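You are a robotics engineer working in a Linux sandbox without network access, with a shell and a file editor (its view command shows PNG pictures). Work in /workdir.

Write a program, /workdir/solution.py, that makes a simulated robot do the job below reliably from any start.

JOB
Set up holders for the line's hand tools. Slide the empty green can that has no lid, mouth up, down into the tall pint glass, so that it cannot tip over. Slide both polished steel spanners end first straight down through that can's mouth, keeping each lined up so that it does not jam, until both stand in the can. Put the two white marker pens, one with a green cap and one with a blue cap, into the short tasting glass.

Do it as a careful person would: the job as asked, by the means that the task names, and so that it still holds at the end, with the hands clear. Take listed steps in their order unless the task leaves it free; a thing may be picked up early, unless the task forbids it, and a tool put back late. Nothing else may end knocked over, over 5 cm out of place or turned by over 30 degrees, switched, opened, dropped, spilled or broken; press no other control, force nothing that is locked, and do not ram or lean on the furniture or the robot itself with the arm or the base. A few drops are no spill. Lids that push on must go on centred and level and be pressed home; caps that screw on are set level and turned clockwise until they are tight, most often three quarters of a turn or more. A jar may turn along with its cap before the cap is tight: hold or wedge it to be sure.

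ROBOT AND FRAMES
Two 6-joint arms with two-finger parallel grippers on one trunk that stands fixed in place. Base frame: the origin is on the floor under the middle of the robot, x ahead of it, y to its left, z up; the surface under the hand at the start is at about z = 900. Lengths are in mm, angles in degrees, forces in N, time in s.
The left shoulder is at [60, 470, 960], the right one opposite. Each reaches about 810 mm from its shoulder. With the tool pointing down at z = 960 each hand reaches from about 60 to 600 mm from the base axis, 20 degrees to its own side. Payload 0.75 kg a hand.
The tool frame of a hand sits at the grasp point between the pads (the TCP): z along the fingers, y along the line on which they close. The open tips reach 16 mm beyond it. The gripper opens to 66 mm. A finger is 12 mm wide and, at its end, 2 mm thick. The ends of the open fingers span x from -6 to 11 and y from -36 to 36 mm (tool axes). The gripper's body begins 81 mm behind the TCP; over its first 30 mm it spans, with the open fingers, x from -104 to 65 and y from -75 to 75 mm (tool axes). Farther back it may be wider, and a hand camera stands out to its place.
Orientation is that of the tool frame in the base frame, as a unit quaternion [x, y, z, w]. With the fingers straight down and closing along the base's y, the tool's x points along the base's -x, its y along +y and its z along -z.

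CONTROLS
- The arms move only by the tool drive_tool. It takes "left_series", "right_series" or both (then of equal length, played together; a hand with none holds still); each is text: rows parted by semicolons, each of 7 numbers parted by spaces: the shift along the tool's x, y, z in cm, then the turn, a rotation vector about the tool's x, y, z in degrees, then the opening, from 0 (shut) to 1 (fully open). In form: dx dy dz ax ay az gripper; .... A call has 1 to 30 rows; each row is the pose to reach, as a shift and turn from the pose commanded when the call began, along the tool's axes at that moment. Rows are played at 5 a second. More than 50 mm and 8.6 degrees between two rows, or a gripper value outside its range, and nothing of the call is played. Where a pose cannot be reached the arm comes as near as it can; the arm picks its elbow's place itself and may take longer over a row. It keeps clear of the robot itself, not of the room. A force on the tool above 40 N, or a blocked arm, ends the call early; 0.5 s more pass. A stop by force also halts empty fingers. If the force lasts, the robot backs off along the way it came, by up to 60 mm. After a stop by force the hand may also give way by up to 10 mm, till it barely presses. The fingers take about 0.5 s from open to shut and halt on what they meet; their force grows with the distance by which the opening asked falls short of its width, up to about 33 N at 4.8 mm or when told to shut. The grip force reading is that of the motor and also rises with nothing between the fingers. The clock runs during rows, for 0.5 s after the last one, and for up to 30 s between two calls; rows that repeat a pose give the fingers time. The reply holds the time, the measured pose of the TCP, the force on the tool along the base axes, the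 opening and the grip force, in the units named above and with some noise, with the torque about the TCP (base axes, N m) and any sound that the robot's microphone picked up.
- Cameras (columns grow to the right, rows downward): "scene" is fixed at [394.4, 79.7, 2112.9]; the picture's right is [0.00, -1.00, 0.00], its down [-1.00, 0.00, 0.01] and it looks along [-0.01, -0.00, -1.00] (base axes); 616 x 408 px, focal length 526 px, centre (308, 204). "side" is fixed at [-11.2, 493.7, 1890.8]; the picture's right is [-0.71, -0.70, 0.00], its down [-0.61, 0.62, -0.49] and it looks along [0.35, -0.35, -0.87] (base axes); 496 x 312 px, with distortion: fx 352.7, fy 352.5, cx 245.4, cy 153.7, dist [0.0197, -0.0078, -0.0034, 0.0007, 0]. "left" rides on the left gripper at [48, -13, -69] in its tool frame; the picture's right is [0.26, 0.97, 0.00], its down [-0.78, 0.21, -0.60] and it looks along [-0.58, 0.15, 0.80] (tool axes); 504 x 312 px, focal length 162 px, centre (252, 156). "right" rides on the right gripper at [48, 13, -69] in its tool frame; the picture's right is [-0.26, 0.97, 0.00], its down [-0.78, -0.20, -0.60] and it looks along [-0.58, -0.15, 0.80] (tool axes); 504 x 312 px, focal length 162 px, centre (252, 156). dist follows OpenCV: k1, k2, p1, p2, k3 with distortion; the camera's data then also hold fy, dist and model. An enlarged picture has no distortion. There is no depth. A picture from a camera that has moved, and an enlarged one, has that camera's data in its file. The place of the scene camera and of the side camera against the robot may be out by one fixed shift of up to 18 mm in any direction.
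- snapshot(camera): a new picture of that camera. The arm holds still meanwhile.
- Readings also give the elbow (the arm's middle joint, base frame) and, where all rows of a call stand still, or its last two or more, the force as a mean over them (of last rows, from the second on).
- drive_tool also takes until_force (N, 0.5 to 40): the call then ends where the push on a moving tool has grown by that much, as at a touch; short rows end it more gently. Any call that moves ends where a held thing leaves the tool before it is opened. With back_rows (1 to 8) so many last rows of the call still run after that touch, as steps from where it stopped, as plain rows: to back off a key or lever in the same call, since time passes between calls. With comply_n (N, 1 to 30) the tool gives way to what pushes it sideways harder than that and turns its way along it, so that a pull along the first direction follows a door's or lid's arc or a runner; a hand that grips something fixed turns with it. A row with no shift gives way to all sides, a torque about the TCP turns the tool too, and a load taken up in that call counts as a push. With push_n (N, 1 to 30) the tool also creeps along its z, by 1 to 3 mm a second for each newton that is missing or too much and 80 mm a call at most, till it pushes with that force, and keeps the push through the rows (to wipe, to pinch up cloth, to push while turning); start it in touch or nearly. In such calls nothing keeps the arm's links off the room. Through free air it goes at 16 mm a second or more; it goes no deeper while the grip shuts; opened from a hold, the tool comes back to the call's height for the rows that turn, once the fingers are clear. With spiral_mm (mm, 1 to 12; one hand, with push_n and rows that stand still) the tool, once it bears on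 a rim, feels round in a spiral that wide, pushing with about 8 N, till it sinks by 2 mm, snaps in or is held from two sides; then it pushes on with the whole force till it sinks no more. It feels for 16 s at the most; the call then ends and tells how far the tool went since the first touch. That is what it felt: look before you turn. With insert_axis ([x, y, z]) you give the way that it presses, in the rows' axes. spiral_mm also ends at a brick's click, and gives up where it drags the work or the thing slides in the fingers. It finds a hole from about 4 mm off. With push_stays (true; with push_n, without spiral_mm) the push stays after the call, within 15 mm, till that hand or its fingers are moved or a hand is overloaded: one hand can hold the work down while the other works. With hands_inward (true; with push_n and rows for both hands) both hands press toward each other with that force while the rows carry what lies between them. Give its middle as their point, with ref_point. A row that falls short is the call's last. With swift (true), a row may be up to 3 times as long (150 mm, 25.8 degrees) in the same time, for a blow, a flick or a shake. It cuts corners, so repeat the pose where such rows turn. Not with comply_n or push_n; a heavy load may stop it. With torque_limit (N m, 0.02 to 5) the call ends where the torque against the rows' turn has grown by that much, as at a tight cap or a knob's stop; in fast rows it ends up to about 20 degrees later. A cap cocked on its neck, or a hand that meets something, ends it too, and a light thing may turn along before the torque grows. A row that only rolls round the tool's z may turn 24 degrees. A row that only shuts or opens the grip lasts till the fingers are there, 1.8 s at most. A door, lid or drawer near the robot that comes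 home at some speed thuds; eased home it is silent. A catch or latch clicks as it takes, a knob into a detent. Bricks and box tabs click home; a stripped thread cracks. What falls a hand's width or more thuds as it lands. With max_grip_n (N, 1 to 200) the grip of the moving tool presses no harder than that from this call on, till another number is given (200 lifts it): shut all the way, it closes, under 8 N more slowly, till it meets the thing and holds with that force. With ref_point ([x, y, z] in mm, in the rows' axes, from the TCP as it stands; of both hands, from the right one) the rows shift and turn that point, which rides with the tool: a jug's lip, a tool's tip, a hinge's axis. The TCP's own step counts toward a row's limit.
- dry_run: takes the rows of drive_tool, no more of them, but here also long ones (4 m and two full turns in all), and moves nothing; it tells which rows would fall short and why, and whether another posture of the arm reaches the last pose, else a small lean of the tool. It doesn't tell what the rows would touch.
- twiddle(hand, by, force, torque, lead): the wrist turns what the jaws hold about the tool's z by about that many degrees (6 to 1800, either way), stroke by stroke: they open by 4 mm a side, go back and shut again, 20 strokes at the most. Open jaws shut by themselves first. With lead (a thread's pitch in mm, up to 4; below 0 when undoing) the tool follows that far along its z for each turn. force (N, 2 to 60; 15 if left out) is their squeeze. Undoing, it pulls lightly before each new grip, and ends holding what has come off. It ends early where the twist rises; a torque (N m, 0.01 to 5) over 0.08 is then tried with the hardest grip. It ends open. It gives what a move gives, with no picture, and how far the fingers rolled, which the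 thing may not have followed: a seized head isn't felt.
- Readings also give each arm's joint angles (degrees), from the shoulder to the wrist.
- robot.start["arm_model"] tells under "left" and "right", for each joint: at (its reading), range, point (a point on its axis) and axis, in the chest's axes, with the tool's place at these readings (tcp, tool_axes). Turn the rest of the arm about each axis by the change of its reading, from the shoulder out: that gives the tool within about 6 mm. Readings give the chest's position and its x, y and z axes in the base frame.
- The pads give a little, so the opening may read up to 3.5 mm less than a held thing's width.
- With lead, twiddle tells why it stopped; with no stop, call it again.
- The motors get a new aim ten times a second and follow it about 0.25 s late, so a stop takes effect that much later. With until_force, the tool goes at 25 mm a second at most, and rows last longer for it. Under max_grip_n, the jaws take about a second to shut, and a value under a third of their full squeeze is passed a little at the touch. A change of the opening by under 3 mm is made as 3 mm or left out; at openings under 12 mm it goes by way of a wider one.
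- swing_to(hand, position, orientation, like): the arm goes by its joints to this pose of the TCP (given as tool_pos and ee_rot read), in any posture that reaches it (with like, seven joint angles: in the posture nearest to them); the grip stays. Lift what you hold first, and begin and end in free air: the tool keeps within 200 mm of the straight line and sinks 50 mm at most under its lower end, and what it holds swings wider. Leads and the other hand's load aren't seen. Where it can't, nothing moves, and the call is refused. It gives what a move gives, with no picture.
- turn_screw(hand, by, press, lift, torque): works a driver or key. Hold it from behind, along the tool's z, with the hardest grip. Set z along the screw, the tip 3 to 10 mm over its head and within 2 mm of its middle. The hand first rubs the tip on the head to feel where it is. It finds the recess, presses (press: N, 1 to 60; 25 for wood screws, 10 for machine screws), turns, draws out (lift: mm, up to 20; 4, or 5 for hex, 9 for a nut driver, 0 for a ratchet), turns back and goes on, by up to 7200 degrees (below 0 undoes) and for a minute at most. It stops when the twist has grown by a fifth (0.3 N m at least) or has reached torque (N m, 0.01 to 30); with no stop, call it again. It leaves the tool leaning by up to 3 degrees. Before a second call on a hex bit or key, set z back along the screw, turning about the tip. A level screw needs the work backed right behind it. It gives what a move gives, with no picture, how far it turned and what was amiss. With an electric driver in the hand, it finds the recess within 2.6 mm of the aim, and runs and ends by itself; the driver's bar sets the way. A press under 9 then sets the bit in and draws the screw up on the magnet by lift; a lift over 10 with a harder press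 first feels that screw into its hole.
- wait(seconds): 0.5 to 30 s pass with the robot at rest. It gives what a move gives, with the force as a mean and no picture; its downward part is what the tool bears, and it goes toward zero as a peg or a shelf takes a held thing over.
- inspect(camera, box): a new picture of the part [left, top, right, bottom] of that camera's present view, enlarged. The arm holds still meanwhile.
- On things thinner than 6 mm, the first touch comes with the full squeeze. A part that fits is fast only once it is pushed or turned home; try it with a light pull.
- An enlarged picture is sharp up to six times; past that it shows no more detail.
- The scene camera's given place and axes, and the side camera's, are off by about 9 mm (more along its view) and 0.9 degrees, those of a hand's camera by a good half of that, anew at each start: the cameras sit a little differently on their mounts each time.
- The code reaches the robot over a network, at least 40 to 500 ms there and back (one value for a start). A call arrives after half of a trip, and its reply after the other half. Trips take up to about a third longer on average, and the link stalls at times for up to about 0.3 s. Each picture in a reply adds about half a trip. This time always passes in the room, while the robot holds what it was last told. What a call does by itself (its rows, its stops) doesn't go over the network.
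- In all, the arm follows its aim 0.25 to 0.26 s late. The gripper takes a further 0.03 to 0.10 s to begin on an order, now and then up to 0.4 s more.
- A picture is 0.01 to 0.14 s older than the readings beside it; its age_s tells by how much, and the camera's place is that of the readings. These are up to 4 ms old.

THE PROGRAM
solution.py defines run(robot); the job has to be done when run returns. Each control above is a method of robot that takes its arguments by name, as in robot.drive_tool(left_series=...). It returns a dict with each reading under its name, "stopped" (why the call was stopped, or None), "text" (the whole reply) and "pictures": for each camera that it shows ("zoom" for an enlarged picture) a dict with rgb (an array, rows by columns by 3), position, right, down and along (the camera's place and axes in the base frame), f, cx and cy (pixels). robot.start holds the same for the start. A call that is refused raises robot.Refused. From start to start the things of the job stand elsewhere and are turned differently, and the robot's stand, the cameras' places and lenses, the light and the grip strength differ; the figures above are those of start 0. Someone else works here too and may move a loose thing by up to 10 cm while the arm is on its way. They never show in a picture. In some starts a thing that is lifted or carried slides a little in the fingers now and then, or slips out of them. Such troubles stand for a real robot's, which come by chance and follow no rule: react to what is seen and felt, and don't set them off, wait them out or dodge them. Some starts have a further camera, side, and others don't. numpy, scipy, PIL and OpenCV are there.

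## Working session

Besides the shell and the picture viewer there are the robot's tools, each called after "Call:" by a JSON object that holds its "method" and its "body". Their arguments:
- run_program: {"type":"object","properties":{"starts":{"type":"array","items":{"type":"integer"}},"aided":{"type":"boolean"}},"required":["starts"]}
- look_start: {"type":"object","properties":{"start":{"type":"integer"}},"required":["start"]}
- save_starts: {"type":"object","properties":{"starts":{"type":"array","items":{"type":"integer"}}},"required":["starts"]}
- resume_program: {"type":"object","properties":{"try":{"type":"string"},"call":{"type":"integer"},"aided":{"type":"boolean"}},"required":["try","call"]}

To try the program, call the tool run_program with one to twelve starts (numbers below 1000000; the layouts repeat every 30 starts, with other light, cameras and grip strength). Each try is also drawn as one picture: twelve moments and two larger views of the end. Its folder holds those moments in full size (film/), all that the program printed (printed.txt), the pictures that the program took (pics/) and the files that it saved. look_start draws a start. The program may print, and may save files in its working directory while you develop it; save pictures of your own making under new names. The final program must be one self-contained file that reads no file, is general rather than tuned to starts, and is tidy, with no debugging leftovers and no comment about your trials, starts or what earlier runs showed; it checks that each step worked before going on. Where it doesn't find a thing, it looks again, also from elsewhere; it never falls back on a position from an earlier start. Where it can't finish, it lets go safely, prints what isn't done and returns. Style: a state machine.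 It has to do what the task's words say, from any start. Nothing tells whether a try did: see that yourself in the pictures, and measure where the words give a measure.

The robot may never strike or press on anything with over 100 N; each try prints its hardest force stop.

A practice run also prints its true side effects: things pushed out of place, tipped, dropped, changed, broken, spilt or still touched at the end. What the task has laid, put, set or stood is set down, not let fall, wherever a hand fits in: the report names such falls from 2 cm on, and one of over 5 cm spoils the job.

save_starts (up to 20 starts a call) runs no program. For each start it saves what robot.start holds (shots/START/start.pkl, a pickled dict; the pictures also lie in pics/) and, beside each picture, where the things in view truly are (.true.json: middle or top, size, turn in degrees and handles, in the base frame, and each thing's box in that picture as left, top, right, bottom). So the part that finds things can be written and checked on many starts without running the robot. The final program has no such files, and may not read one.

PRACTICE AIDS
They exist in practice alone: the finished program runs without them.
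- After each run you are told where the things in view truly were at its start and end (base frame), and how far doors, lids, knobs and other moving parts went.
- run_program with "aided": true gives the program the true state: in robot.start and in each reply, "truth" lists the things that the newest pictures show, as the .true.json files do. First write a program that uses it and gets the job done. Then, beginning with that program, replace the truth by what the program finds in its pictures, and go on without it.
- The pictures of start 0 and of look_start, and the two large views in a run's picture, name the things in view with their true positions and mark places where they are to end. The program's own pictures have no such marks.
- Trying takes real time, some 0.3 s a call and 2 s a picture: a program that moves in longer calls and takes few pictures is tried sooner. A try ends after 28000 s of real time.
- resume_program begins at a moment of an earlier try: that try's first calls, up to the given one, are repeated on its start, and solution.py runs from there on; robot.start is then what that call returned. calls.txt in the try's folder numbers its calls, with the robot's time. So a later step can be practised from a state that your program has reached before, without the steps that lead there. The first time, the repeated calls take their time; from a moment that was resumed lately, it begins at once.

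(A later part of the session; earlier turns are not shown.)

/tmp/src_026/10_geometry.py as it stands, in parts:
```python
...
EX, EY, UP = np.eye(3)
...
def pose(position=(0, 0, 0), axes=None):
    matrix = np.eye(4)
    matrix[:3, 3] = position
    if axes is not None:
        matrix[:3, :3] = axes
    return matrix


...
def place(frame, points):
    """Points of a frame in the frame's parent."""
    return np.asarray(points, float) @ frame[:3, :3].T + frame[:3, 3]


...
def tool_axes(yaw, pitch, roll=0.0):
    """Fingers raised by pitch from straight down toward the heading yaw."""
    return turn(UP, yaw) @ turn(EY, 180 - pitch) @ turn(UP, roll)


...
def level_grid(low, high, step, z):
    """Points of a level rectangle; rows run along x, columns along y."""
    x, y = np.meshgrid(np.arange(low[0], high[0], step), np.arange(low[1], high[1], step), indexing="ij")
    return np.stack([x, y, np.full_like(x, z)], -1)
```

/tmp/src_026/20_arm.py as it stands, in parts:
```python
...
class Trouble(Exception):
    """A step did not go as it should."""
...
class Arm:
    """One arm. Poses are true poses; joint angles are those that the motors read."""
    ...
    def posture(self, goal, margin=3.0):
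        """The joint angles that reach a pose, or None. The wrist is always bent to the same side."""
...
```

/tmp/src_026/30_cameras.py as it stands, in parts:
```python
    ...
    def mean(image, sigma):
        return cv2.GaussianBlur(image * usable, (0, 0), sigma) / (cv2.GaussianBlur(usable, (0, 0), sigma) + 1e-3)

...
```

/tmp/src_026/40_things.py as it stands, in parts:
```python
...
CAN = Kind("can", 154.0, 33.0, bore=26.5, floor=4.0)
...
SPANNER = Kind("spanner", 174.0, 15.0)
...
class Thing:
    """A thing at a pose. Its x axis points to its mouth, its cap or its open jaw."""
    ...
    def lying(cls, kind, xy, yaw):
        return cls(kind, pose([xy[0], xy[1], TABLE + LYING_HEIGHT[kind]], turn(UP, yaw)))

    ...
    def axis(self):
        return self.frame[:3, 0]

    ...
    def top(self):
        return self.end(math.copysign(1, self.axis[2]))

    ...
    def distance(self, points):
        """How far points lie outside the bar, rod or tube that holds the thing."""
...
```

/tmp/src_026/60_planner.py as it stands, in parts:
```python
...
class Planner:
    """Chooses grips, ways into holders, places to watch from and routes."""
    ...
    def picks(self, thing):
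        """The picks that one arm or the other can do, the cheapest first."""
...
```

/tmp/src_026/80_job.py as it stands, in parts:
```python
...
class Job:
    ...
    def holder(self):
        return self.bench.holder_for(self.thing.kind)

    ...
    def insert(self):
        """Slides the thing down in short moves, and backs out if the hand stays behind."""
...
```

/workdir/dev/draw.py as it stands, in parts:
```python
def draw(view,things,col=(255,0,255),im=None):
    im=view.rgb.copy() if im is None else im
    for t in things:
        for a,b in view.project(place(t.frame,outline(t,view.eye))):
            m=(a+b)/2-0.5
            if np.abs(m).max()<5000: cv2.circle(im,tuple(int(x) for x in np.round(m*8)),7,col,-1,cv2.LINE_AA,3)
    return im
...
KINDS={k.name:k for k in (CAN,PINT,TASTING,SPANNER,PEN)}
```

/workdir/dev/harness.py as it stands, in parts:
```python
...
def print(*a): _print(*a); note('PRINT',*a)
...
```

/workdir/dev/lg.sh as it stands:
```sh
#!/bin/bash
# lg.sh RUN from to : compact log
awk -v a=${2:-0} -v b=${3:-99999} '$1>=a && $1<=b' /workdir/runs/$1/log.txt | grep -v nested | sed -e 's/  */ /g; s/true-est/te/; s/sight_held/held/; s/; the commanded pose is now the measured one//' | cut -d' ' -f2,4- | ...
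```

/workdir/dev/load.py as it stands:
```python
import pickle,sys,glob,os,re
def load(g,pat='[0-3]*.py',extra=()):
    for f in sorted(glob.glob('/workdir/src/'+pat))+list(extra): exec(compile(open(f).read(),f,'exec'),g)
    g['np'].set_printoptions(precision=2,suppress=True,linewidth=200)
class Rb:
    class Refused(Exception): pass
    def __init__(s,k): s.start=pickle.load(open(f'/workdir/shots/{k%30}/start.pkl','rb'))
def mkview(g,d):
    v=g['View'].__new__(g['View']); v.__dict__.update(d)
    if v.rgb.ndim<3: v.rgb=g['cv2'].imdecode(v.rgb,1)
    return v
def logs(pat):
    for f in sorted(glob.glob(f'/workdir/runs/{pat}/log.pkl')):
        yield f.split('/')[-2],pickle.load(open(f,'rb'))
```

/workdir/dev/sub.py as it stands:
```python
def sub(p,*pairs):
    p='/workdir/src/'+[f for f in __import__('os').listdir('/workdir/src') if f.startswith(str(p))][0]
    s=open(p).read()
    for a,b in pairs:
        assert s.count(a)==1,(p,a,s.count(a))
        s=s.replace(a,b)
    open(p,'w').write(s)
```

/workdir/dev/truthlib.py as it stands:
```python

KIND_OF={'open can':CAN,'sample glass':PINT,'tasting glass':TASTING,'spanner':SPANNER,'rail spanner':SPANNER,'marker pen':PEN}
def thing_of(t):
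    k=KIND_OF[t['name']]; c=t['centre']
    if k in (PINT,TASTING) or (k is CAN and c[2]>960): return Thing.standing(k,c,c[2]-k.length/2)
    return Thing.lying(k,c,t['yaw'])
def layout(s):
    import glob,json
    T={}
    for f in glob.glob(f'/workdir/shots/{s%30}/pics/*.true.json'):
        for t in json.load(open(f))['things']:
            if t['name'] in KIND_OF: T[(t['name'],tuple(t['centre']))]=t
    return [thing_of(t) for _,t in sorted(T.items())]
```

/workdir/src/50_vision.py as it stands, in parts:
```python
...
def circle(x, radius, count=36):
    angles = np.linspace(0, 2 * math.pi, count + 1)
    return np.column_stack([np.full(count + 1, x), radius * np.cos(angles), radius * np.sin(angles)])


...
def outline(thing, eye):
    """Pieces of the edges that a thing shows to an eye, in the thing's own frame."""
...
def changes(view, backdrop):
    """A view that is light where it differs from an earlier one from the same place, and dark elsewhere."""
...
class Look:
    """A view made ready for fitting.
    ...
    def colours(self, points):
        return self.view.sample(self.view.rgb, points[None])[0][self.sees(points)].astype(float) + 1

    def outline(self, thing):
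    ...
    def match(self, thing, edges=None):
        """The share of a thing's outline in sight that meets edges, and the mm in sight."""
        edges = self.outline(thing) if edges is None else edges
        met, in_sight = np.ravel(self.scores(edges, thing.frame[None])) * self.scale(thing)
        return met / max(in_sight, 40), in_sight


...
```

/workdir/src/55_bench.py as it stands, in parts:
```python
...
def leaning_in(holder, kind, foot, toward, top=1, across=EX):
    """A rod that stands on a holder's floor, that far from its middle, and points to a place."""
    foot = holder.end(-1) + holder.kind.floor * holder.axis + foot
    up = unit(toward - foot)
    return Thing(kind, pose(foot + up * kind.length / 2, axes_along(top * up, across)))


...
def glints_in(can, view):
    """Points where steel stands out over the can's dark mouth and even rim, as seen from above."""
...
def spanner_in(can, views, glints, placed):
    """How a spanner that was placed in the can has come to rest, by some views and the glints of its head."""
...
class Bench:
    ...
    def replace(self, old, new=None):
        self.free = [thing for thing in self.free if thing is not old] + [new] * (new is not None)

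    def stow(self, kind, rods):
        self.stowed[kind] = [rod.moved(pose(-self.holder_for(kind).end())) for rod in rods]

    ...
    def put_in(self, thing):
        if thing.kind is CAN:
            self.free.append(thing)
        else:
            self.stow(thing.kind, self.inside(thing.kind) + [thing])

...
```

```bash
cd /workdir && dev/lg.sh 026_start28 290 335 | cut -c1-250; dev/lg.sh 026_start28 470 530 | cut -c1-200; cat dev/shots.py | head -20
```

```text
299 INSERT lags [0, 3, 1, 0, -2, -2, -1, 0, 0, -1, -1, 0, -1, -2, -1, -1, -2] op 18.0 miss [ 0.8 -0.1 -1.8]
302 RELEASE 
307 sight [63, 64] can m[0.29, 0.48] d[-0. -0.4 0.9] a0 te [0.1 0.1 0.5] tilt 1
307 glints_in 416
307 PRINT spanner: it is not seen in its holder
307 VERIFY 
318 search 65 [('tas', 0.8), ('pen', 0.68), ('pen', 0.52), ('pin', 0.62), ('can', 0.38)] missing ['spanner']
318 SURVEY 
326 search 66 [('tas', 0.0), ('pen', 0.53), ('pen', 0.0), ('pin', 0.0), ('can', 0.38), ('spa', 0.33)] missing []
328 SEARCH 
328 CHOOSE spanner left top -1 pitch 98 cost 0.1
331 sight [67] spa m[0.32] d[4.3 3.9 0. ] a2 te [ 70.3 -463.8 132.5] tilt 82
470 sight [88] NONE spanner
470 PRINT approach: the spanner is no longer where it was
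470 APPROACH miss [ 0. -0.8 -0.5] op 40.0 F [-20.4, 0.2, -5.4]
473 RECOVER 
484 search 89 [('spa', 0.03), ('tas', 0.8), ('pen', 0.68), ('pen', 0.52), ('pin', 0.62), ('can', 0.38)] missing []
484 SURVEY 
484 CHOOSE pen right top 1 pitch 90 cost 0.0
487 sight [90] pen m[0.6] d[-2.1 -0.6 0. ] a0 te [ 3.6 -0.2 0. ] tilt 0
493 sight [91] pen m[0.63] d[0. 0. 0.] a0 te [ 3.6 -0.2 0. ] tilt 0
495 APPROACH miss [-0.3 0.2 -1.1] op 38.0 F [-0.1, 0.4, 0.8]
497 STOP drive_tool stopped in row 5 (right hand): the held thing left the tool
497 PRINT grasp: the right arm was stopped: stopped in row 5 (right hand): the held thing left the tool
497 GRASP miss [-1. -0. 26.1] op 0.0 F [-9.2, -2.8, -3.7]
502 RECOVER 
513 search 92 [('spa', 0.03), ('tas', 0.8), ('pen', 0.52), ('pin', 0.62), ('can', 0.38), ('pen', 0.68)] missing []
513 SURVEY 
513 CHOOSE pen right top -1 pitch 90 cost 0.0
516 sight [93] pen m[0.61] d[-0.2 -0.6 0. ] a0 te [ 0.6 -1. 0. ] tilt 0
519 sight [94] pen m[0.6] d[-0.3 0.4 0. ] a0 te [ 0.9 -1.5 0. ] tilt 0
521 APPROACH miss [-0.8 -0.6 -0.1] op 37.6 F [5.7, 3.2, 8.2]
523 STOP drive_tool stopped in row 6 (right hand): the held thing left the tool
523 PRINT grasp: the right arm was stopped: stopped in row 6 (right hand): the held thing left the tool
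523 GRASP miss [ 1.1 0.6 28.6] op 0.0 F [-2.6, -4.5, -2.4]
528 RECOVER 
import sys; sys.path.insert(0,'/workdir/dev')
from load import *
load(globals(),pat='[0-6]*.py',extra=['/workdir/dev/truthlib.py','/workdir/dev/draw.py'])
# shots.py RUNGLOB ids(comma) cols scale [raw]
(n,d),=logs(sys.argv[1]); ims=[]; ids=[int(x) for x in sys.argv[2].split(',')]
for i in ids:
    s=d['shots'][i]; v=mkview(globals(),s['view']); im=v.rgb
    if len(sys.argv)<6: im=tint(Look(v),draw(v,[Thing(KINDS[k],f) for k,f in s['drawn']]))
    f=616/im.shape[1] if im.shape[1]>700 and len(ids)>2 else 1
    ims.append(cv2.resize(im,None,fx=f,fy=f,interpolation=cv2.INTER_AREA))
show(ims,int(sys.argv[3]),[f"{i} {d['shots'][i]['label']}" for i in ids],float(sys.argv[4]))
```

```bash
cd /workdir && python3 dev/shots.py 026_start28 63,64,66,67,79,80 3 0.75
```

```text
(no output)
```

View /workdir/view/a.png

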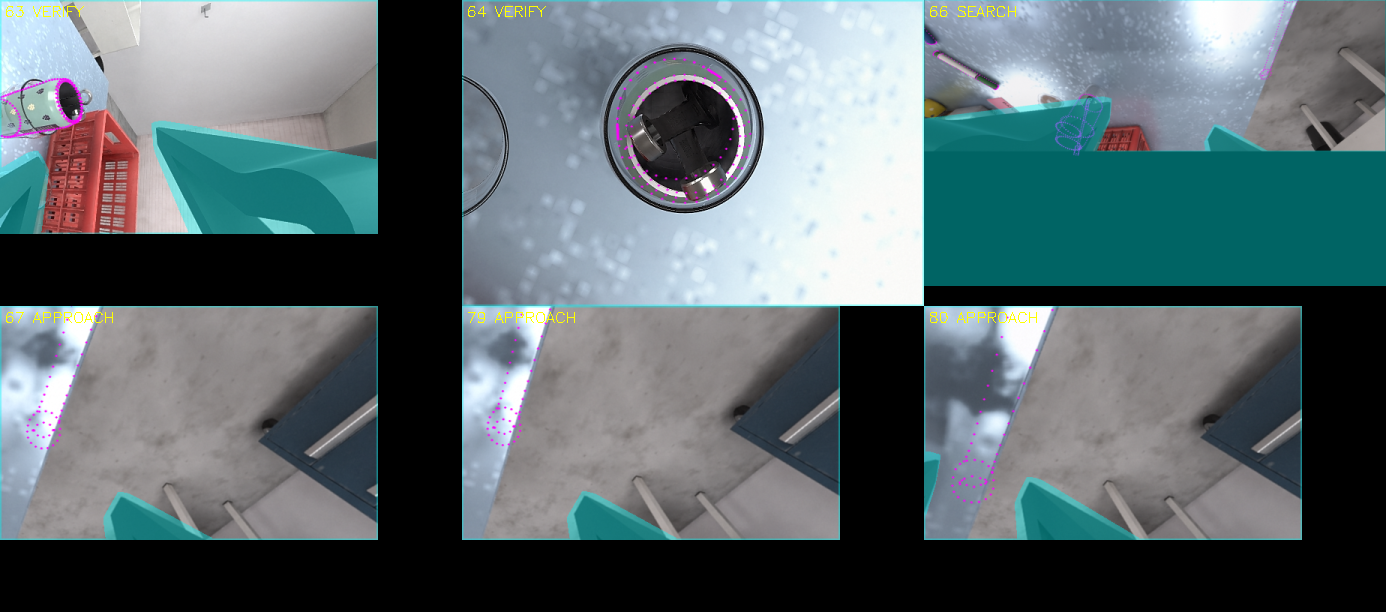

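```bash
cd /workdir && cat dev/intest.py dev/load.py dev/findtest.py dev/truthlib.py; sed -n 120,190p src/30_cameras.py
```

```text
"""intest.py RUNGLOB [count] : spanner_in on logged views"""
import sys,time; sys.path.insert(0,'/workdir/dev')
from load import *
load(globals(),pat='[0-6]*.py',extra=['/workdir/dev/truthlib.py','/workdir/dev/draw.py'])
ims=[];lab=[]; want=int(sys.argv[2]) if len(sys.argv)>2 else 1
for n,d in logs(sys.argv[1]):
    held=None; first=[]
    for c in d.get('calls',[]):
        if c['name']=='sight_held' and c['res']: held=Thing(KINDS[c['res'][0][0]],c['res'][0][1]); yaw=bearing(c['arg'][:3,2])
        if c['state']=='VERIFY' and c['name']=='sight' and c['res'] and c['res'][0][0]=='can' and held:
            can=Thing(CAN,c['res'][0][1]); V=sorted([mkview(globals(),d['shots'][i]['view']) for i in c['ids']],key=lambda v:v.eye[2])
            tr=d['shots'][c['ids'][0]]['truth']
            tc=np.array([t['centre'] for t in tr if t['name']=='open can'][0]); sp=[np.array(t['centre'])-tc+can.centre for t in tr if KIND_OF.get(t['name']) is SPANNER and t['centre'][2]>1000]
            if len(sp)>want: continue
            R=turn(UP,yaw); t0=time.time()
            placed=leaning_in(can,SPANNER,0*EX,can.top,np.sign(held.axis[2]))
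            r=spanner_in(can,V,glints_in(can,V[1]),placed)
            if len(sp)==1 and r: first=[r.moved(pose())]
            if len(sp)!=want: continue
            L=[Look(view, behind=[can]+first*(want==2), level=can.top[2], shaft=can) for view in V]
            print(n,len(sp),'NONE' if r is None else f"top{np.sign(r.axis[2]):+.0f} ev {[round(float(evidence([l],r))) for l in L]} err {min((p-r.centre for p in sp),key=np.linalg.norm,default=0*EX).round()} head {((r.top-can.top)@R).round()} foot {((r.foot-can.foot)@R).round()[:2]}",f'{time.time()-t0:.1f}s')
            for v in V:
                im=draw(v,[r] if r else []); p=v.project(can.top+10*UP); h=int(42*v.f/v.depth(can.top))
                im=cv2.getRectSubPix(im,(2*h,2*h),tuple(map(float,p))); ims.append(cv2.resize(im,(190,190))); lab.append(n[9:])
show(ims,10,lab,1.0)
import pickle,sys,glob,os,re
def load(g,pat='[0-3]*.py',extra=()):
    for f in sorted(glob.glob('/workdir/src/'+pat))+list(extra): exec(compile(open(f).read(),f,'exec'),g)
    g['np'].set_printoptions(precision=2,suppress=True,linewidth=200)
class Rb:
    class Refused(Exception): pass
    def __init__(s,k): s.start=pickle.load(open(f'/workdir/shots/{k%30}/start.pkl','rb'))
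def mkview(g,d):
    v=g['View'].__new__(g['View']); v.__dict__.update(d)
    if v.rgb.ndim<3: v.rgb=g['cv2'].imdecode(v.rgb,1)
    return v
def logs(pat):
    for f in sorted(glob.glob(f'/workdir/runs/{pat}/log.pkl')):
        yield f.split('/')[-2],pickle.load(open(f,'rb'))
import sys; sys.path.insert(0,'/workdir/dev')
from heldtest import *
for n,d in logs(sys.argv[1]):
    if not isinstance(d,dict) or not d.get('shots') or not d.get('truth0'): continue
    s=d['shots'][0]; v=mkview(globals(),s['view']); v.screens=getattr(v,'screens',[])
    if v.rgb.shape[1]<1500: continue
    b=Bench(); t0=time.time(); b.search(v,b.missing()); L=Look(v)
    T=[thing_of(t) for t in (s.get('truth0') or d['truth0']) if t['name'] in KIND_OF]
    print(n,round(time.time()-t0,1),[(t.kind.name[:3],round(float(likeness(L,t)),2),round(min(np.linalg.norm(t.centre-u.centre) for u in T if u.kind is t.kind))) for t in b.free],[k.name for k in b.missing()])

KIND_OF={'open can':CAN,'sample glass':PINT,'tasting glass':TASTING,'spanner':SPANNER,'rail spanner':SPANNER,'marker pen':PEN}
def thing_of(t):
    k=KIND_OF[t['name']]; c=t['centre']
    if k in (PINT,TASTING) or (k is CAN and c[2]>960): return Thing.standing(k,c,c[2]-k.length/2)
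    return Thing.lying(k,c,t['yaw'])
def layout(s):
    import glob,json
    T={}
    for f in glob.glob(f'/workdir/shots/{s%30}/pics/*.true.json'):
        for t in json.load(open(f))['things']:
            if t['name'] in KIND_OF: T[(t['name'],tuple(t['centre']))]=t
    return [thing_of(t) for _,t in sorted(T.items())]
            lens = self.lens.moved(self.scene_frame())
            view = self.enlarge("scene", self.box_around(lens, points, 5)).moved(lens.frame)
        return self.screened(view, arm, points.mean(0))

    def mosaic(self, camera, lens, times=3):
        """All that a camera sees of the work area, blended from enlarged tiles that overlap a little."""
        size = tuple(int(x) for x in lens.size * times)
        total = np.zeros((*size[::-1], 4), np.float32)
        wanted = np.clip(lens.project(level_grid(WORK_LOW, WORK_HIGH, 20.0, TABLE + 60).reshape(-1, 3)), 0, lens.size)
        tile = lens.size / 2.8
        low = np.minimum(wanted.min(0), lens.size - tile)
        high = np.maximum(wanted.max(0), low + tile)
        for corner in itertools.product(*map(np.linspace, low, high - tile, np.ceil((high - low - 12) / (tile - 12)).astype(int))):
            if np.all((wanted > corner) & (wanted < corner + tile), axis=1).any():
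                part = self.enlarge(camera, [*corner, *(corner + tile)])
                ramps = [np.minimum(np.arange(n) + 0.1, np.arange(n)[::-1] + 0.1).clip(0, 40) for n in part.rgb.shape[:2]]
                weighted = np.float32(np.dstack([part.rgb, np.ones(part.rgb.shape[:2])]) * np.outer(*ramps)[..., None])
                scale = lens.f * times / part.f
                shift = lens.centre * times - 0.5 - (part.centre - 0.5) * scale
                total += cv2.warpAffine(weighted, np.column_stack([np.eye(2) * scale, shift]), size, flags=cv2.INTER_CUBIC)
        canvas = np.uint8(np.clip(total[..., :3] / np.maximum(total[..., 3:], 1e-3), 0, 255))
        return View(canvas, lens.frame, lens.f * times, lens.centre * times)

    def overview(self, arm=None):
        """The work area as the overhead camera sees it, or as the camera of an arm does."""
        if arm:
            return self.screened(self.mosaic(arm.name, arm.lens.moved(arm.eye_frame)), arm)
        return self.screened(self.mosaic("scene", self.lens.moved(self.scene_frame())), None)

    def glimpse(self, arm):
        """A whole picture of a hand's camera, with what it takes to place it once the arm is calibrated."""
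        view = self.enlarge(arm.name, [0, 0, *arm.lens.size])
        return arm, arm.q, view

    def calibrate(self, overview, glimpses):
        """Fits the errors of joints and camera mounts, so that the hands see the bench as the overview does.

        Gives the glimpses that agree with the fit."""
        reference = grain_map(overview)[0]
        spread = np.concatenate([SCENE_SPREAD] + [ERROR_SPREAD] * len(self.arms))
        x = np.concatenate([self.errors] + [arm.errors for arm in self.arms])

        def frame(x, glimpse):
            arm, q, raw = glimpse
            return arm.camera_frame(q, raw.frame, x[6:].reshape(len(self.arms), -1)[self.arms.index(arm)])

        def misfits(x):
            scene = overview.moved(self.scene_frame(x[:6]))
            return [glimpse[2].moved(frame(x, glimpse)).project(scene.on_level(overhead, TABLE)) - pixels
                    for glimpse, pixels, overhead in matches]

        for reaches in ((36, 7, 3), (14, 4)):
            matches = []
            for glimpse in glimpses:
                guess = overview.frame @ inverse(self.scene_frame(x[:6])) @ frame(x, glimpse)
                pixels, points = register(reference, glimpse[2].moved(guess), reaches)
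                if len(points):
                    matches.append((glimpse, pixels, overview.project(points)))
            if not matches:
                return []
            x = least_squares(lambda x: np.append(np.concatenate(misfits(x)), x / spread), x,
                              x_scale=spread, loss="soft_l1", f_scale=0.7, max_nfev=15).x
        self.errors = x[:6]
        for arm, errors in zip(self.arms, x[6:].reshape(len(self.arms), -1)):
            arm.errors = errors
        return [match[0] for match, misfit in zip(matches, misfits(x)) if np.median(np.linalg.norm(misfit, axis=1)) < 1.2]
```

```bash
cd /workdir && cat > dev/twotest.py <<'E'
import sys,time; sys.path.insert(0,'/workdir/dev')
from load import *
load(globals(),pat='[0-6]*.py',extra=['/workdir/dev/truthlib.py','/workdir/dev/draw.py'])
for n,d in logs(sys.argv[1]):
    held=None; o=n[4:]; back=None
    for c in d.get('calls',[]):
        if c['name']=='sight_held' and c['res']: held=Thing(KINDS[c['res'][0][0]],c['res'][0][1])
        if c['state']=='CARRY' and c['name']=='sight': back=c['ids']
        if c['state']=='VERIFY' and c['name']=='sight' and c['res'] and c['res'][0][0]=='can' and held and held.kind is SPANNER:
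            can=Thing(CAN,c['res'][0][1]); V=[mkview(globals(),d['shots'][i]['view']) for i in c['ids']]; B=[mkview(globals(),d['shots'][i]['view']) for i in back]
            tr=d['shots'][c['ids'][0]]['truth']
            k=len([t for t in tr if KIND_OF.get(t['name']) is SPANNER and t['centre'][2]>1000])
            g=glints_in(can,V[1])
            r=spanner_in(can,V,g,leaning_in(can,SPANNER,0*EX,can.top,np.sign(held.axis[2])))
            rest=[int(np.sum(r.distance(g)>m)) for m in (3,6)]
            ch=[]
            for v,b in zip(V,B):
                L=Look(changes(v,b)); pts=level_grid(can.top-24,can.top+24,1.0,can.top[2]+12).reshape(-1,3); pts=pts[np.linalg.norm((pts-can.top)[:,:2],axis=1)<24]
                col=L.colours(pts); ch.append(f'{int(np.sum(col[:,0]>80))}/{len(col)}')
            o+=f' | n={k} glints {len(g)} rest {rest} ch {ch}'
    print(o,flush=True)
E
python3 dev/twotest.py '02[56]_*'
```

```text
start11
start17 | n=1 glints 633 rest [245, 163] ch ['839/1789', '762/1789'] | n=2 glints 892 rest [571, 506] ch ['795/1789', '1033/1789']
start9 | n=1 glints 529 rest [185, 180] ch ['457/1789', '896/1789'] | n=2 glints 851 rest [465, 406] ch ['357/1789', '816/1789']
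start0 | n=1 glints 102 rest [11, 0] ch ['293/1789', '253/1789'] | n=2 glints 763 rest [350, 275] ch ['787/1789', '287/1789']
start1 | n=1 glints 274 rest [18, 3] ch ['424/1789', '397/1789'] | n=2 glints 542 rest [235, 138] ch ['360/1789', '193/1789']
start18 | n=1 glints 362 rest [139, 122] ch ['362/1789', '1030/1789'] | n=2 glints 707 rest [405, 365] ch ['416/1789', '786/1789']
start19 | n=1 glints 316 rest [19, 10] ch ['442/1789', '171/1789'] | n=2 glints 532 rest [209, 152] ch ['645/1789', '360/1789']
start20 | n=1 glints 404 rest [116, 116] ch ['174/1789', '1066/1789'] | n=2 glints 723 rest [417, 417] ch ['581/1789', '535/1789']
start22 | n=1 glints 224 rest [52, 30] ch ['219/527', '458/1789'] | n=2 glints 452 rest [134, 56] ch ['555/1789', '812/1789']
start23
start24 | n=1 glints 92 rest [0, 0] ch ['356/1789', '265/1789'] | n=2 glints 431 rest [79, 75] ch ['637/1789', '287/1789']
start26 | n=1 glints 261 rest [18, 0] ch ['740/1789', '580/1789'] | n=2 glints 502 rest [83, 23] ch ['520/1789', '388/1789']
start27 | n=1 glints 374 rest [30, 0] ch ['172/1789', '225/1789'] | n=2 glints 776 rest [339, 252] ch ['56/577', '718/1789']
start28 | n=1 glints 360 rest [108, 108] ch ['203/1789', '750/1789'] | n=2 glints 416 rest [153, 153] ch ['506/1789', '994/1789']
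start6 | n=1 glints 124 rest [9, 0] ch ['268/1789', '282/1789'] | n=2 glints 418 rest [146, 95] ch ['343/1789', '226/1789']
```

```bash
cd /workdir && cat > dev/sidetest.py <<'E'
import sys,time; sys.path.insert(0,'/workdir/dev')
from load import *
load(globals(),pat='[0-6]*.py',extra=['/workdir/dev/truthlib.py','/workdir/dev/draw.py'])
rows=[]
for n,d in logs(sys.argv[1]):
    for i,s in enumerate(d['shots']):
        if s['label'] not in('SURVEY','SEARCH','APPROACH'): continue
        sp=[Thing(SPANNER,f) for k,f in s['drawn'] if k=='spanner' and f[2,3]<950]
        if not sp: continue
        v=mkview(globals(),s['view']); L=Look(v)
        for t in sp:
            e=outline(t,v.eye); x,y=e[:,0,:2].T
            P=[L.match(t,e[p]) for p in (x>60,x<-64,(abs(x)<60)&(y>0),(abs(x)<60)&(y<0))]
            true=min([np.linalg.norm(np.array(u['centre'])-t.centre) for u in s['truth'] or [] if KIND_OF.get(u['name']) is SPANNER]+[999])<20
            a=[L.match(t)[0]]+[m if w>40 else np.nan for m,w in P]
            rows.append((true,n,i,s['label'],np.round(a,2)))
T=[r for r in rows if r[0]]; print(len(T))
for k,name in ((lambda a:np.nanmin(a[3:]) if not np.isnan(a[3:]).all() else 9,'side'),(lambda a:a[0],'share'),(lambda a:np.nan_to_num(a[1],nan=9),'jaw'),(lambda a:np.nan_to_num(a[2],nan=9),'ring')):
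    print(name)
    for r in sorted(T,key=lambda r:k(r[4]))[:5]: print('  ',*r[1:])
print('false')
for r in rows:
    if not r[0]: print('  ',*r[1:])
E
python3 dev/sidetest.py '02[3-6]_*' 2>&1 | tail -50
```

```text
   024_start12 60 SURVEY [0.38  nan 0.05 0.45 0.68]
   024_start12 60 SURVEY [0.31  nan 0.14 0.22 0.66]
   024_start12 61 SEARCH [ 0.06  0.11 -0.03  0.21 -0.04]
   024_start12 61 SEARCH [ 0.18  0.08 -0.02  0.31  0.36]
   024_start12 62 SEARCH [0.38  nan 0.05 0.45 0.68]
   024_start12 62 SEARCH [0.31  nan 0.13 0.22 0.65]
   024_start12 63 SEARCH [0.07 0.01 0.09 0.06 0.11]
   024_start12 63 SEARCH [ 0.1  -0.02  0.01  0.18  0.27]
   024_start12 64 SEARCH [0.38  nan 0.06 0.45 0.68]
   024_start12 64 SEARCH [0.31  nan 0.13 0.22 0.66]
   024_start12 65 SEARCH [-0.01  0.08  0.   -0.01 -0.11]
   024_start12 65 SEARCH [ 0.13  0.1  -0.02  0.27  0.21]
   024_start12 66 SEARCH [0.37  nan 0.05 0.45 0.68]
   024_start12 66 SEARCH [0.31  nan 0.13 0.22 0.66]
   024_start12 67 SEARCH [ 0.06  0.05  0.01  0.22 -0.03]
   024_start12 67 SEARCH [ 0.18  0.08 -0.    0.28  0.38]
   024_start12 68 SEARCH [0.38  nan 0.06 0.45 0.68]
   024_start12 68 SEARCH [0.3   nan 0.13 0.21 0.65]
   024_start12 69 SEARCH [0.05 0.04  nan  nan  nan]
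   024_start12 69 SEARCH [ 0.14 -0.     nan  0.05  0.32]
   024_start12 70 SEARCH [0.38  nan 0.06 0.45 0.68]
   024_start12 70 SEARCH [0.31  nan 0.13 0.22 0.66]
   024_start12 71 SEARCH [ 0.06  0.03  0.06  0.24 -0.11]
   024_start12 71 SEARCH [ 0.13  0.03 -0.06  0.15  0.4 ]
   024_start12 72 SEARCH [0.38  nan 0.06 0.45 0.68]
   024_start12 72 SEARCH [0.31  nan 0.14 0.22 0.66]
   024_start12 75 SURVEY [0.38  nan 0.06 0.45 0.68]
   024_start12 75 SURVEY [0.31  nan 0.13 0.22 0.66]
   024_start12 86 SURVEY [0.37  nan 0.05 0.45 0.68]
   024_start12 86 SURVEY [0.31  nan 0.13 0.21 0.66]
   024_start25 42 SURVEY [0.3  0.25 0.05 0.56 0.34]
   024_start25 73 SURVEY [0.3  0.24 0.05 0.57 0.35]
   026_start28 66 SEARCH [0.33  nan 0.08 0.1  0.79]
   026_start28 67 APPROACH [0.32  nan 0.06  nan 0.85]
   026_start28 70 SURVEY [ 0.03  0.05   nan  0.02 -0.03]
   026_start28 71 APPROACH [0.28  nan 0.07  nan  nan]
   026_start28 74 SURVEY [ 0.03  0.06   nan  0.03 -0.02]
   026_start28 75 APPROACH [0.25  nan 0.09 0.04  nan]
   026_start28 78 SURVEY [ 0.01  0.08   nan -0.07 -0.05]
   026_start28 79 APPROACH [0.28  nan 0.06  nan 0.84]
   026_start28 80 APPROACH [0.25  nan 0.05 0.14 0.63]
   026_start28 81 SURVEY [ 0.02  0.03   nan  0.05 -0.05]
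   026_start28 82 APPROACH [0.25  nan 0.05 0.03 0.85]
   026_start28 85 SURVEY [ 0.04  0.07   nan -0.     nan]
   026_start28 86 APPROACH [0.25  nan 0.06 0.05  nan]
   026_start28 89 SURVEY [0.03 0.06  nan 0.03  nan]
   026_start28 92 SURVEY [0.03 0.05  nan 0.01  nan]
   026_start28 95 SURVEY [0.02 0.04  nan 0.01  nan]
   026_start28 114 SURVEY [0.02 0.04  nan 0.01  nan]
   026_start28 133 SURVEY [0.03 0.06  nan 0.01  nan]
```

```bash
cd /workdir && sed -i "s/for r in sorted(T,key=lambda r:k(r\[4\]))\[:5\]/for r in sorted(T,key=lambda r:k(r[4]))[:7]/; s/^print('false')/sys.exit()/" dev/sidetest.py && sed -i "s/    for i,s in enumerate(d\['shots'\]):/    for i,s in enumerate(d['shots']):\n        if not 'drawn' in s or s['label']=='SEARCH': continue/" dev/sidetest.py && python3 dev/sidetest.py '02[3-6]_*' 2>&1 | head -40
```

```text
329
side
   023_start4 22 APPROACH [0.32  nan 0.27 0.63 0.12]
   026_start19 20 APPROACH [0.35  nan 0.28 0.19 0.6 ]
   023_start4 39 APPROACH [0.27  nan 0.23 0.43 0.23]
   024_start13 16 APPROACH [0.31  nan 0.27 0.23 0.46]
   026_start6 21 APPROACH [0.47  nan 0.37 0.23 0.84]
   024_start13 15 APPROACH [0.4   nan 0.31 0.66 0.24]
   024_start16 29 APPROACH [0.42 0.37  nan 0.64 0.24]
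share
   023_start4 39 APPROACH [0.27  nan 0.23 0.43 0.23]
   023_start4 18 APPROACH [0.28  nan 0.16  nan  nan]
   024_start13 16 APPROACH [0.31  nan 0.27 0.23 0.46]
   024_start8 15 APPROACH [0.31  nan 0.19  nan  nan]
   023_start4 22 APPROACH [0.32  nan 0.27 0.63 0.12]
   023_start4 45 APPROACH [0.32 0.22  nan 0.64  nan]
   023_start4 17 APPROACH [0.34  nan 0.25 0.3  0.54]
jaw
   023_start4 45 APPROACH [0.32 0.22  nan 0.64  nan]
   023_start7 0 SURVEY [0.44 0.24 0.21 0.75 0.62]
   023_start7 16 SURVEY [0.44 0.24 0.2  0.76 0.62]
   023_start4 37 SURVEY [0.52 0.25 0.38 0.7  0.71]
   026_start20 40 APPROACH [0.45 0.25  nan 0.66 0.5 ]
   023_start4 21 SURVEY [0.52 0.26 0.38 0.7  0.7 ]
   024_start11 11 SURVEY [0.45 0.26 0.2  0.69 0.64]
ring
   026_start1 0 SURVEY [0.37 0.38 0.13 0.63 0.33]
   024_start21 21 APPROACH [0.39  nan 0.14 0.62 0.55]
   026_start1 34 SURVEY [0.36 0.4  0.14 0.66 0.25]
   026_start1 0 SURVEY [0.54 0.49 0.15 0.77 0.74]
   026_start1 15 SURVEY [0.36 0.4  0.15 0.67 0.25]
   026_start28 48 APPROACH [0.39  nan 0.15  nan 0.55]
   026_start6 38 SURVEY [0.48 0.45 0.15 0.74 0.55]
```

```bash
cd /workdir && python3 - <<'E'
import sys; sys.path.insert(0,'dev')
from sub import sub
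sub('50',('''        jaw, in_sight = look.match(thing, edges[edges[:, 0, 0] > 60])
        return min(share, 1.3 * jaw) if in_sight > 60 else share
''','''        x, y = edges[:, 0, :2].T
        parts = [(1.3, x > 60), (3.0, x < -64), (2.2, (np.abs(x) < 60) & (y > 0)), (2.2, (np.abs(x) < 60) & (y < 0))]
        matches = [(gain, *look.match(thing, edges[part])) for gain, part in parts]
        return min([share] + [gain * met for gain, met, in_sight in matches if in_sight > 60])
'''))
sub('55',('''def glints_in(can, view):''','''def has_arrived(holder, view, backdrop):
    """Whether something now stands out of a holder's mouth that an earlier view did not show there."""
    over = np.vstack([circle(holder.kind.length / 2 + 12, radius) for radius in range(4, 25, 4)])
    shades = Look(changes(view, backdrop)).colours(place(holder.frame, over))
    return len(shades) > 30 and np.mean(shades > 80) > 0.05


def glints_in(can, view):'''))
sub('80',('''            else:
                glints = glints_in(holder, views[1])
                self.bench.stow(SPANNER, earlier)
                if len(glints) > 60 + self.glints * len(earlier):
                    self.bench.put_in(expected if earlier else spanner_in(holder, views, glints, expected))
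                    self.glints = len(glints) / (len(earlier) + 1)
''','''            else:
                self.bench.stow(SPANNER, earlier)
                if any(has_arrived(holder, *pair) for pair in zip(views, self.backdrops)):
                    self.bench.put_in(expected if earlier else spanner_in(holder, views, expected))
'''),('''        self.glints = 0                             # how many a spanner in the can has shown
''',''),
('''            else:
                raise Trouble(f"the {kind.name} is no longer where it was")''','''            else:
                self.bench.replace(self.thing)
                raise Trouble(f"the {kind.name} is no longer where it was")'''))
sub('55',('''def spanner_in(can, views, glints, placed):
    """How a spanner that was placed in the can has come to rest, by some views and the glints of its head."""
''','''def spanner_in(can, views, placed):
    """How a spanner that was placed in the can has come to rest, by some views, the last one from overhead."""
    glints = glints_in(can, views[-1])
'''))
E
sed -i 's/spanner_in(can,V,glints_in(can,V\[1\]),placed)/spanner_in(can,V,placed)/' dev/intest.py
cat > dev/twotest.py <<'E'
import sys,time; sys.path.insert(0,'/workdir/dev')
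from load import *
load(globals(),pat='[0-6]*.py',extra=['/workdir/dev/truthlib.py','/workdir/dev/draw.py'])
def share(holder,view,backdrop):
    over = np.vstack([circle(holder.kind.length / 2 + 12, radius) for radius in range(4, 25, 4)])
    shades = Look(changes(view, backdrop)).colours(place(holder.frame, over))
    return round(100*float(np.mean(shades>80))) if len(shades)>30 else -1
for n,d in logs(sys.argv[1]):
    held=None; o=n[4:]; back=None; al=None
    for c in d.get('calls',[]):
        if c['name']=='sight_held' and c['res']: held=Thing(KINDS[c['res'][0][0]],c['res'][0][1])
        if c['state']=='CARRY' and c['name']=='sight': back=c['ids']; al=None
        if c['state']=='ALIGN' and c['name']=='sight' and al is None: al=c['ids']
        if c['state']=='VERIFY' and c['name']=='sight' and c['res'] and c['res'][0][0]=='can' and held and held.kind is SPANNER:
            can=Thing(CAN,c['res'][0][1]); g=lambda ids:[mkview(globals(),d['shots'][i]['view']) for i in ids]
            o+=f' | {[share(can,v,b) for v,b in zip(g(c["ids"]),g(back))]} neg {[share(can,v,b) for v,b in zip(g(al),g(back))]}'
    print(o,flush=True)
E
python3 dev/twotest.py '02[56]_*'; python3 dev/findtest.py '026_*'
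```

```text
start11
start17 | [48, 36] neg [0, 31] | [47, 57] neg [0, 50]
start9 | [22, 58] neg [0, 26] | [16, 49] neg [1, 22]
start0 | [11, 13] neg [0, 15] | [45, 16] neg [0, 4]
start1 | [18, 20] neg [0, 16] | [16, 8] neg [1, 10]
start18 | [15, 65] neg [0, 44] | [26, 39] neg [1, 25]
start19 | [27, 7] neg [0, 16] | [34, 21] neg [22, 5]
start20 | [8, 65] neg [0, 37] | [36, 31] neg [0, 33]
start22 | [43, 22] neg [0, 27] | [27, 49] neg [3, 30]
start23
start24 | [15, 13] neg [0, 11] | [30, 13] neg [1, 9]
start26 | [34, 38] neg [1, 17] | [27, 22] neg [0, 6]
start27 | [9, 10] neg [0, 15] | [10, 47] neg [3, 3]
start28 | [9, 45] neg [0, 45] | [24, 58] neg [4, 17]
start6 | [11, 14] neg [1, 4] | [15, 10] neg [0, 0]
026_start0 4.0 [('can', 0.61, 4), ('pin', 0.64, 4), ('tas', 0.77, 3), ('pen', 0.74, 3), ('pen', 0.66, 4), ('spa', 0.58, 3), ('spa', 0.43, 4)] []
026_start1 3.7 [('can', 0.59, 6), ('pin', 0.73, 7), ('tas', 0.72, 7), ('pen', 0.7, 5), ('pen', 0.68, 9), ('spa', 0.44, 7), ('spa', 0.37, 7)] []
026_start18 3.8 [('can', 0.51, 2), ('pin', 0.66, 1), ('tas', 0.77, 2), ('pen', 0.64, 1), ('pen', 0.6, 3), ('spa', 0.59, 1), ('spa', 0.59, 0)] []
026_start19 3.8 [('can', 0.57, 3), ('pin', 0.68, 2), ('tas', 0.74, 4), ('pen', 0.73, 4), ('pen', 0.55, 5), ('spa', 0.48, 3), ('spa', 0.39, 3)] []
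026_start20 3.9 [('can', 0.53, 3), ('pin', 0.66, 5), ('tas', 0.75, 3), ('pen', 0.62, 5), ('pen', 0.61, 1), ('spa', 0.56, 5), ('spa', 0.55, 6)] []
026_start22 4.0 [('can', 0.53, 6), ('pin', 0.63, 6), ('tas', 0.74, 7), ('pen', 0.65, 6), ('pen', 0.63, 5), ('spa', 0.56, 4), ('spa', 0.55, 5)] []
026_start23 3.9 [('can', 0.57, 2), ('pin', 0.71, 2), ('tas', 0.74, 3), ('pen', 0.55, 3), ('pen', 0.45, 1), ('spa', 0.6, 2), ('spa', 0.49, 3)] []
026_start24 4.0 [('can', 0.52, 5), ('pin', 0.66, 7), ('tas', 0.76, 7), ('pen', 0.67, 5), ('pen', 0.62, 3), ('spa', 0.57, 5), ('spa', 0.57, 5)] []
026_start26 4.0 [('can', 0.59, 3), ('pin', 0.64, 4), ('tas', 0.73, 3), ('pen', 0.57, 2), ('pen', 0.54, 5), ('spa', 0.63, 5), ('spa', 0.55, 3)] []
026_start27 4.0 [('can', 0.59, 7), ('pin', 0.65, 6), ('tas', 0.77, 10), ('pen', 0.57, 4), ('pen', 0.52, 6), ('spa', 0.57, 5), ('spa', 0.37, 5)] []
026_start28 3.8 [('can', 0.57, 0), ('pin', 0.61, 2), ('tas', 0.8, 1), ('pen', 0.68, 2), ('pen', 0.52, 2), ('spa', 0.59, 1), ('spa', 0.55, 1)] []
026_start6 3.7 [('can', 0.45, 5), ('pin', 0.74, 6), ('tas', 0.77, 7), ('pen', 0.6, 5), ('pen', 0.59, 4), ('spa', 0.57, 5), ('spa', 0.48, 6)] []
```

```bash
cd /workdir && cat > /tmp/diag.py <<'E'
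import sys,time; sys.path.insert(0,'/workdir/dev')
from load import *
load(globals(),pat='[0-6]*.py',extra=['/workdir/dev/truthlib.py'])
r=Rb(0); arms=[Arm(r,'left'),Arm(r,'right')]; a=arms[0]
print(a.limits.T, a.lengths)
# reach map for a vertical tool, TCP z=925 (lying can grasp)
for pitch in (0,15,30,45):
    o=f'pitch {pitch}: '
    for z in (925,990):
        ok=[R for R in range(200,900,10) if a.posture(pose(a.shoulder*[1,1,0]+[R,0,z],tool_axes(0,pitch))) is not None]
        o+=f' z{z} r {min(ok)}..{max(ok)}'
    print(o)
class B:
    def risk(s,p): return 0
    things=[]
P=Planner(arms,B())
for x in (300,400,500,600,700):
    o=f'{x}: '
    for y in (-200,-100,0,100,200,300):
        n=[0,0]
        for yaw in range(0,360,30):
            c=Thing.lying(CAN,(x,y),yaw); P.bench.things=[c]
            ps=list(P.picks(c))
            for i in (0,1): n[i]+=any(p.arm is arms[i] for p in ps)
        o+=f'{y}:{n} '
    print(o)
E
python3 /tmp/diag.py; for s in 026_start23 025_start11; do python3 - <<E
import pickle; d=pickle.load(open('/workdir/runs/$s/log.pkl','rb')); print([ (t['name'],t['centre'],t.get('yaw'),t.get('tilt')) for t in d['truth1'] if t['name'] in ('open can','sample glass','tasting glass')])
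E
done; grep -h "search" runs/026_start23/log.txt | head -3 | cut -c1-200
```

```text
[[-175. -104.    2. -175. -105. -175.]
 [ 175.   70.  178.  175.  126.  175.]] [np.float64(305.8239035785136), np.float64(300.03734767525185), np.float64(199.70573351809412)]
pitch 0:  z925 r 200..570 z990 r 200..550
pitch 15:  z925 r 200..620 z990 r 200..600
pitch 30:  z925 r 200..680 z990 r 200..660
pitch 45:  z925 r 250..730 z990 r 200..710
300: -200:[0, 12] -100:[4, 12] 0:[11, 11] 100:[12, 4] 200:[12, 0] 300:[12, 0] 
400: -200:[0, 12] -100:[1, 12] 0:[5, 5] 100:[12, 1] 200:[12, 0] 300:[12, 0] 
500: -200:[0, 12] -100:[0, 6] 0:[3, 3] 100:[6, 0] 200:[12, 0] 300:[12, 0] 
600: -200:[0, 5] -100:[0, 3] 0:[0, 0] 100:[3, 0] 200:[5, 0] 300:[7, 0] 
700: -200:[0, 0] -100:[0, 0] 0:[0, 0] 100:[0, 0] 200:[0, 0] 300:[2, 0] 
[('open can', [632.0, -16.0, 933.0], -156.0, 90), ('sample glass', [611.0, 223.0, 975.0], 120.0, 0), ('tasting glass', [533.0, -144.0, 946.0], 170.0, 0)]
[('open can', [526.0, -166.0, 933.0], -175.0, 90), ('sample glass', [542.0, 105.0, 975.0], 169.0, 0), ('tasting glass', [566.0, -57.0, 946.0], -148.0, 0)]
  64  101.9    search 0 [('can', 0.57), ('pin', 0.71), ('tas', 0.74), ('pen', 0.55), ('pen', 0.45), ('spa', 0.6), ('spa', 0.49)] missing []
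 101  181.7    search 5 [('tas', 0.74), ('pen', 0.55), ('pen', 0.44), ('spa', 0.6), ('spa', 0.5), ('pin', 0.74), ('can', 0.5)] missing []
 170  302.6    search 24 [('pen', 0.55), ('spa', 0.6), ('spa', 0.49), ('pin', 0.74), ('tas', 0.67), ('can', 0.5)] missing []
```

```bash
cd /workdir && sed -n 30,62p runs/025_start11/calls.txt | cut -c1-110; sed -n 84,104p runs/026_start23/calls.txt | cut -c1-100; cat dev/mkcal.py; cat > /tmp/keys.py <<'E'
def run(robot):
    print(list(robot.start.keys()), list(robot.start.get('pictures',{}).keys()))
E
cp /tmp/keys.py solution.py
```

```text
30 51.1 s drive_tool
31 51.3 s inspect
32 51.6 s inspect
33 51.9 s inspect
34 52.1 s inspect
35 52.4 s inspect
36 52.7 s inspect
37 52.9 s inspect
38 53.2 s inspect
39 53.5 s inspect
40 62.6 s drive_tool
41 63.4 s drive_tool
42 63.6 s inspect
43 65.2 s drive_tool
44 68.1 s drive_tool
45 69.6 s drive_tool
46 69.7 s inspect
47 71.5 s drive_tool
48 75.3 s drive_tool
49 76.8 s drive_tool
50 78.2 s drive_tool
51 80.9 s drive_tool
52 84.5 s drive_tool
53 85.6 s wait
54 86.8 s wait
55 87.7 s swing_to
56 88.8 s wait
57 90.5 s drive_tool
58 96.4 s drive_tool
59 97.3 s drive_tool
60 97.4 s inspect
61 97.7 s inspect
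62 98.0 s inspect
84 157.5 s inspect
85 157.8 s inspect
86 162.0 s drive_tool
87 163.2 s wait
88 164.4 s wait
89 165.3 s swing_to
90 166.5 s wait
91 168.4 s drive_tool
92 174.6 s drive_tool
93 175.5 s drive_tool
94 180.8 s drive_tool
95 181.7 s drive_tool
96 181.9 s inspect
97 182.4 s inspect
98 182.8 s inspect
99 183.1 s inspect
100 183.4 s inspect
101 183.8 s inspect
102 192.8 s drive_tool
103 193.7 s drive_tool
104 193.9 s inspect
"""collects calibrations of earlier runs into dev/cal.py (dev only)"""
import pickle,glob,re,numpy as np
out={}
for f in sorted(glob.glob('/workdir/runs/*/log.pkl')):
    d=pickle.load(open(f,'rb'))
    if not isinstance(d,dict) or 'err' not in d: continue
    k=d.get('key')
    if k is None:
        s=int(re.search(r'start(\d+)',f).group(1))
        st=pickle.load(open(f'/workdir/shots/{s}/start.pkl','rb')); k=tuple(st['pictures']['scene']['position'])
    out[tuple(round(float(x),1) for x in k)]=[[round(float(x),4) for x in e] for e in d['err']]
open('/workdir/dev/cal.py','w').write('KNOWN_CAL='+repr(out)+'\n')
print(len(out))
```

Call:
{"method": "resume_program", "body": {"try": "025_start11", "call": 57, "aided": true}}

```text
start 11: the program ran to its end; ended at 91 s after 0 calls; force stops 0; side effects: empty tipped; picture: runs/027_start11/film.png
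truly, at the start (base frame, mm): open can middle [422.0, -10.0, 977.0], turned 38.0 degrees; sample glass middle [542.0, 105.0, 975.0], turned 169.0 degrees; spanner middle [441.0, 342.0, 904.0], turned -100.0 degrees; rail spanner middle [341.0, 324.0, 904.0], turned 122.0 degrees; marker pen middle [382.0, -230.0, 909.0], turned 49.0 degrees; tasting glass middle [566.0, -57.0, 946.0], turned -149.0 degrees; marker pen middle [372.0, -122.0, 909.0], turned -4.0 degrees; can tab middle [535.0, -619.0, 1054.0], turned to -0.0 degrees (shut 0.0, open 85.0); pilsner can middle [524.0, -620.0, 978.0], turned -85.0 degrees; green start button middle [600.0, -443.0, 967.0], slid to -0.0 (shut 0.0, open 5.0); red stop button middle [600.0, -517.0, 967.0], slid to -0.0 (shut 0.0, open 5.0); dark ale can middle [612.0, -661.0, 1023.0], turned 28.0 degrees; dark ale can middle [524.0, -740.0, 978.0], turned -50.0 degrees; emergency stop middle [665.0, -524.0, 985.0], slid to 0.0 (shut 0.0, open 7.0); speed dial middle [663.0, -446.0, 971.0], turned to 0.0 degrees (shut -60.0, open 60.0); dark ale can middle [612.0, -728.0, 1023.0], turned -3.0 degrees
truly, at the end (base frame, mm): open can middle [526.0, -166.0, 933.0], turned -175.0 degrees; sample glass middle [542.0, 105.0, 975.0], turned 169.0 degrees; spanner middle [441.0, 342.0, 904.0], turned -100.0 degrees; rail spanner middle [341.0, 324.0, 904.0], turned 122.0 degrees; marker pen middle [382.0, -230.0, 909.0], turned 49.0 degrees; tasting glass middle [566.0, -57.0, 946.0], turned -148.0 degrees; marker pen middle [372.0, -122.0, 909.0], turned -5.0 degrees; can tab middle [535.0, -619.0, 1054.0], turned to -0.0 degrees (shut 0.0, open 85.0); pilsner can middle [524.0, -620.0, 978.0], turned -85.0 degrees; green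 start button middle [600.0, -443.0, 967.0], slid to -0.0 (shut 0.0, open 5.0); batch card middle [600.0, -310.0, 901.0], turned 0.0 degrees; red stop button middle [600.0, -517.0, 967.0], slid to -0.0 (shut 0.0, open 5.0); dark ale can middle [612.0, -661.0, 1023.0], turned 28.0 degrees; dark ale can middle [524.0, -740.0, 978.0], turned -50.0 degrees; emergency stop middle [665.0, -524.0, 985.0], slid to 0.0 (shut 0.0, open 7.0); speed dial middle [663.0, -446.0, 971.0], turned to 0.0 degrees (shut -60.0, open 60.0)
truly, parts that move: can tab turns from 0 (shut) to 85 (open) degrees: -0 at the start, -0 to -0 on the way, -0 at the end; green start button slides from 0 (shut) to 5 (open) mm: -0 at the start, -0 to -0 on the way, -0 at the end; red stop button slides from 0 (shut) to 5 (open) mm: -0 at the start, -0 to -0 on the way, -0 at the end; emergency stop slides from 0 (shut) to 7 (open) mm: 0 at the start, 0 to 0 on the way, 0 at the end; speed dial turns from -60 (shut) to 60 (open) degrees: 0 at the start, 0 to 0 on the way, 0 at the end
['stopped', 'text', 'clock', 'left_tool_pos', 'left_ee_rot', 'left_ft_force', 'left_mean force', 'left_torque', 'left_opening', 'left_gripper_force', 'left_joint angles', 'left_elbow', 'right_tool_pos', 'right_ee_rot', 'right_ft_force', 'right_mean force', 'right_torque', 'right_opening', 'right_gripper_force', 'right_joint angles', 'right_elbow', "left joints allow a turn about the tool's z of", 'chest position', 'chest axes', 'truth', 'pictures', 'arm_model'] []
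```

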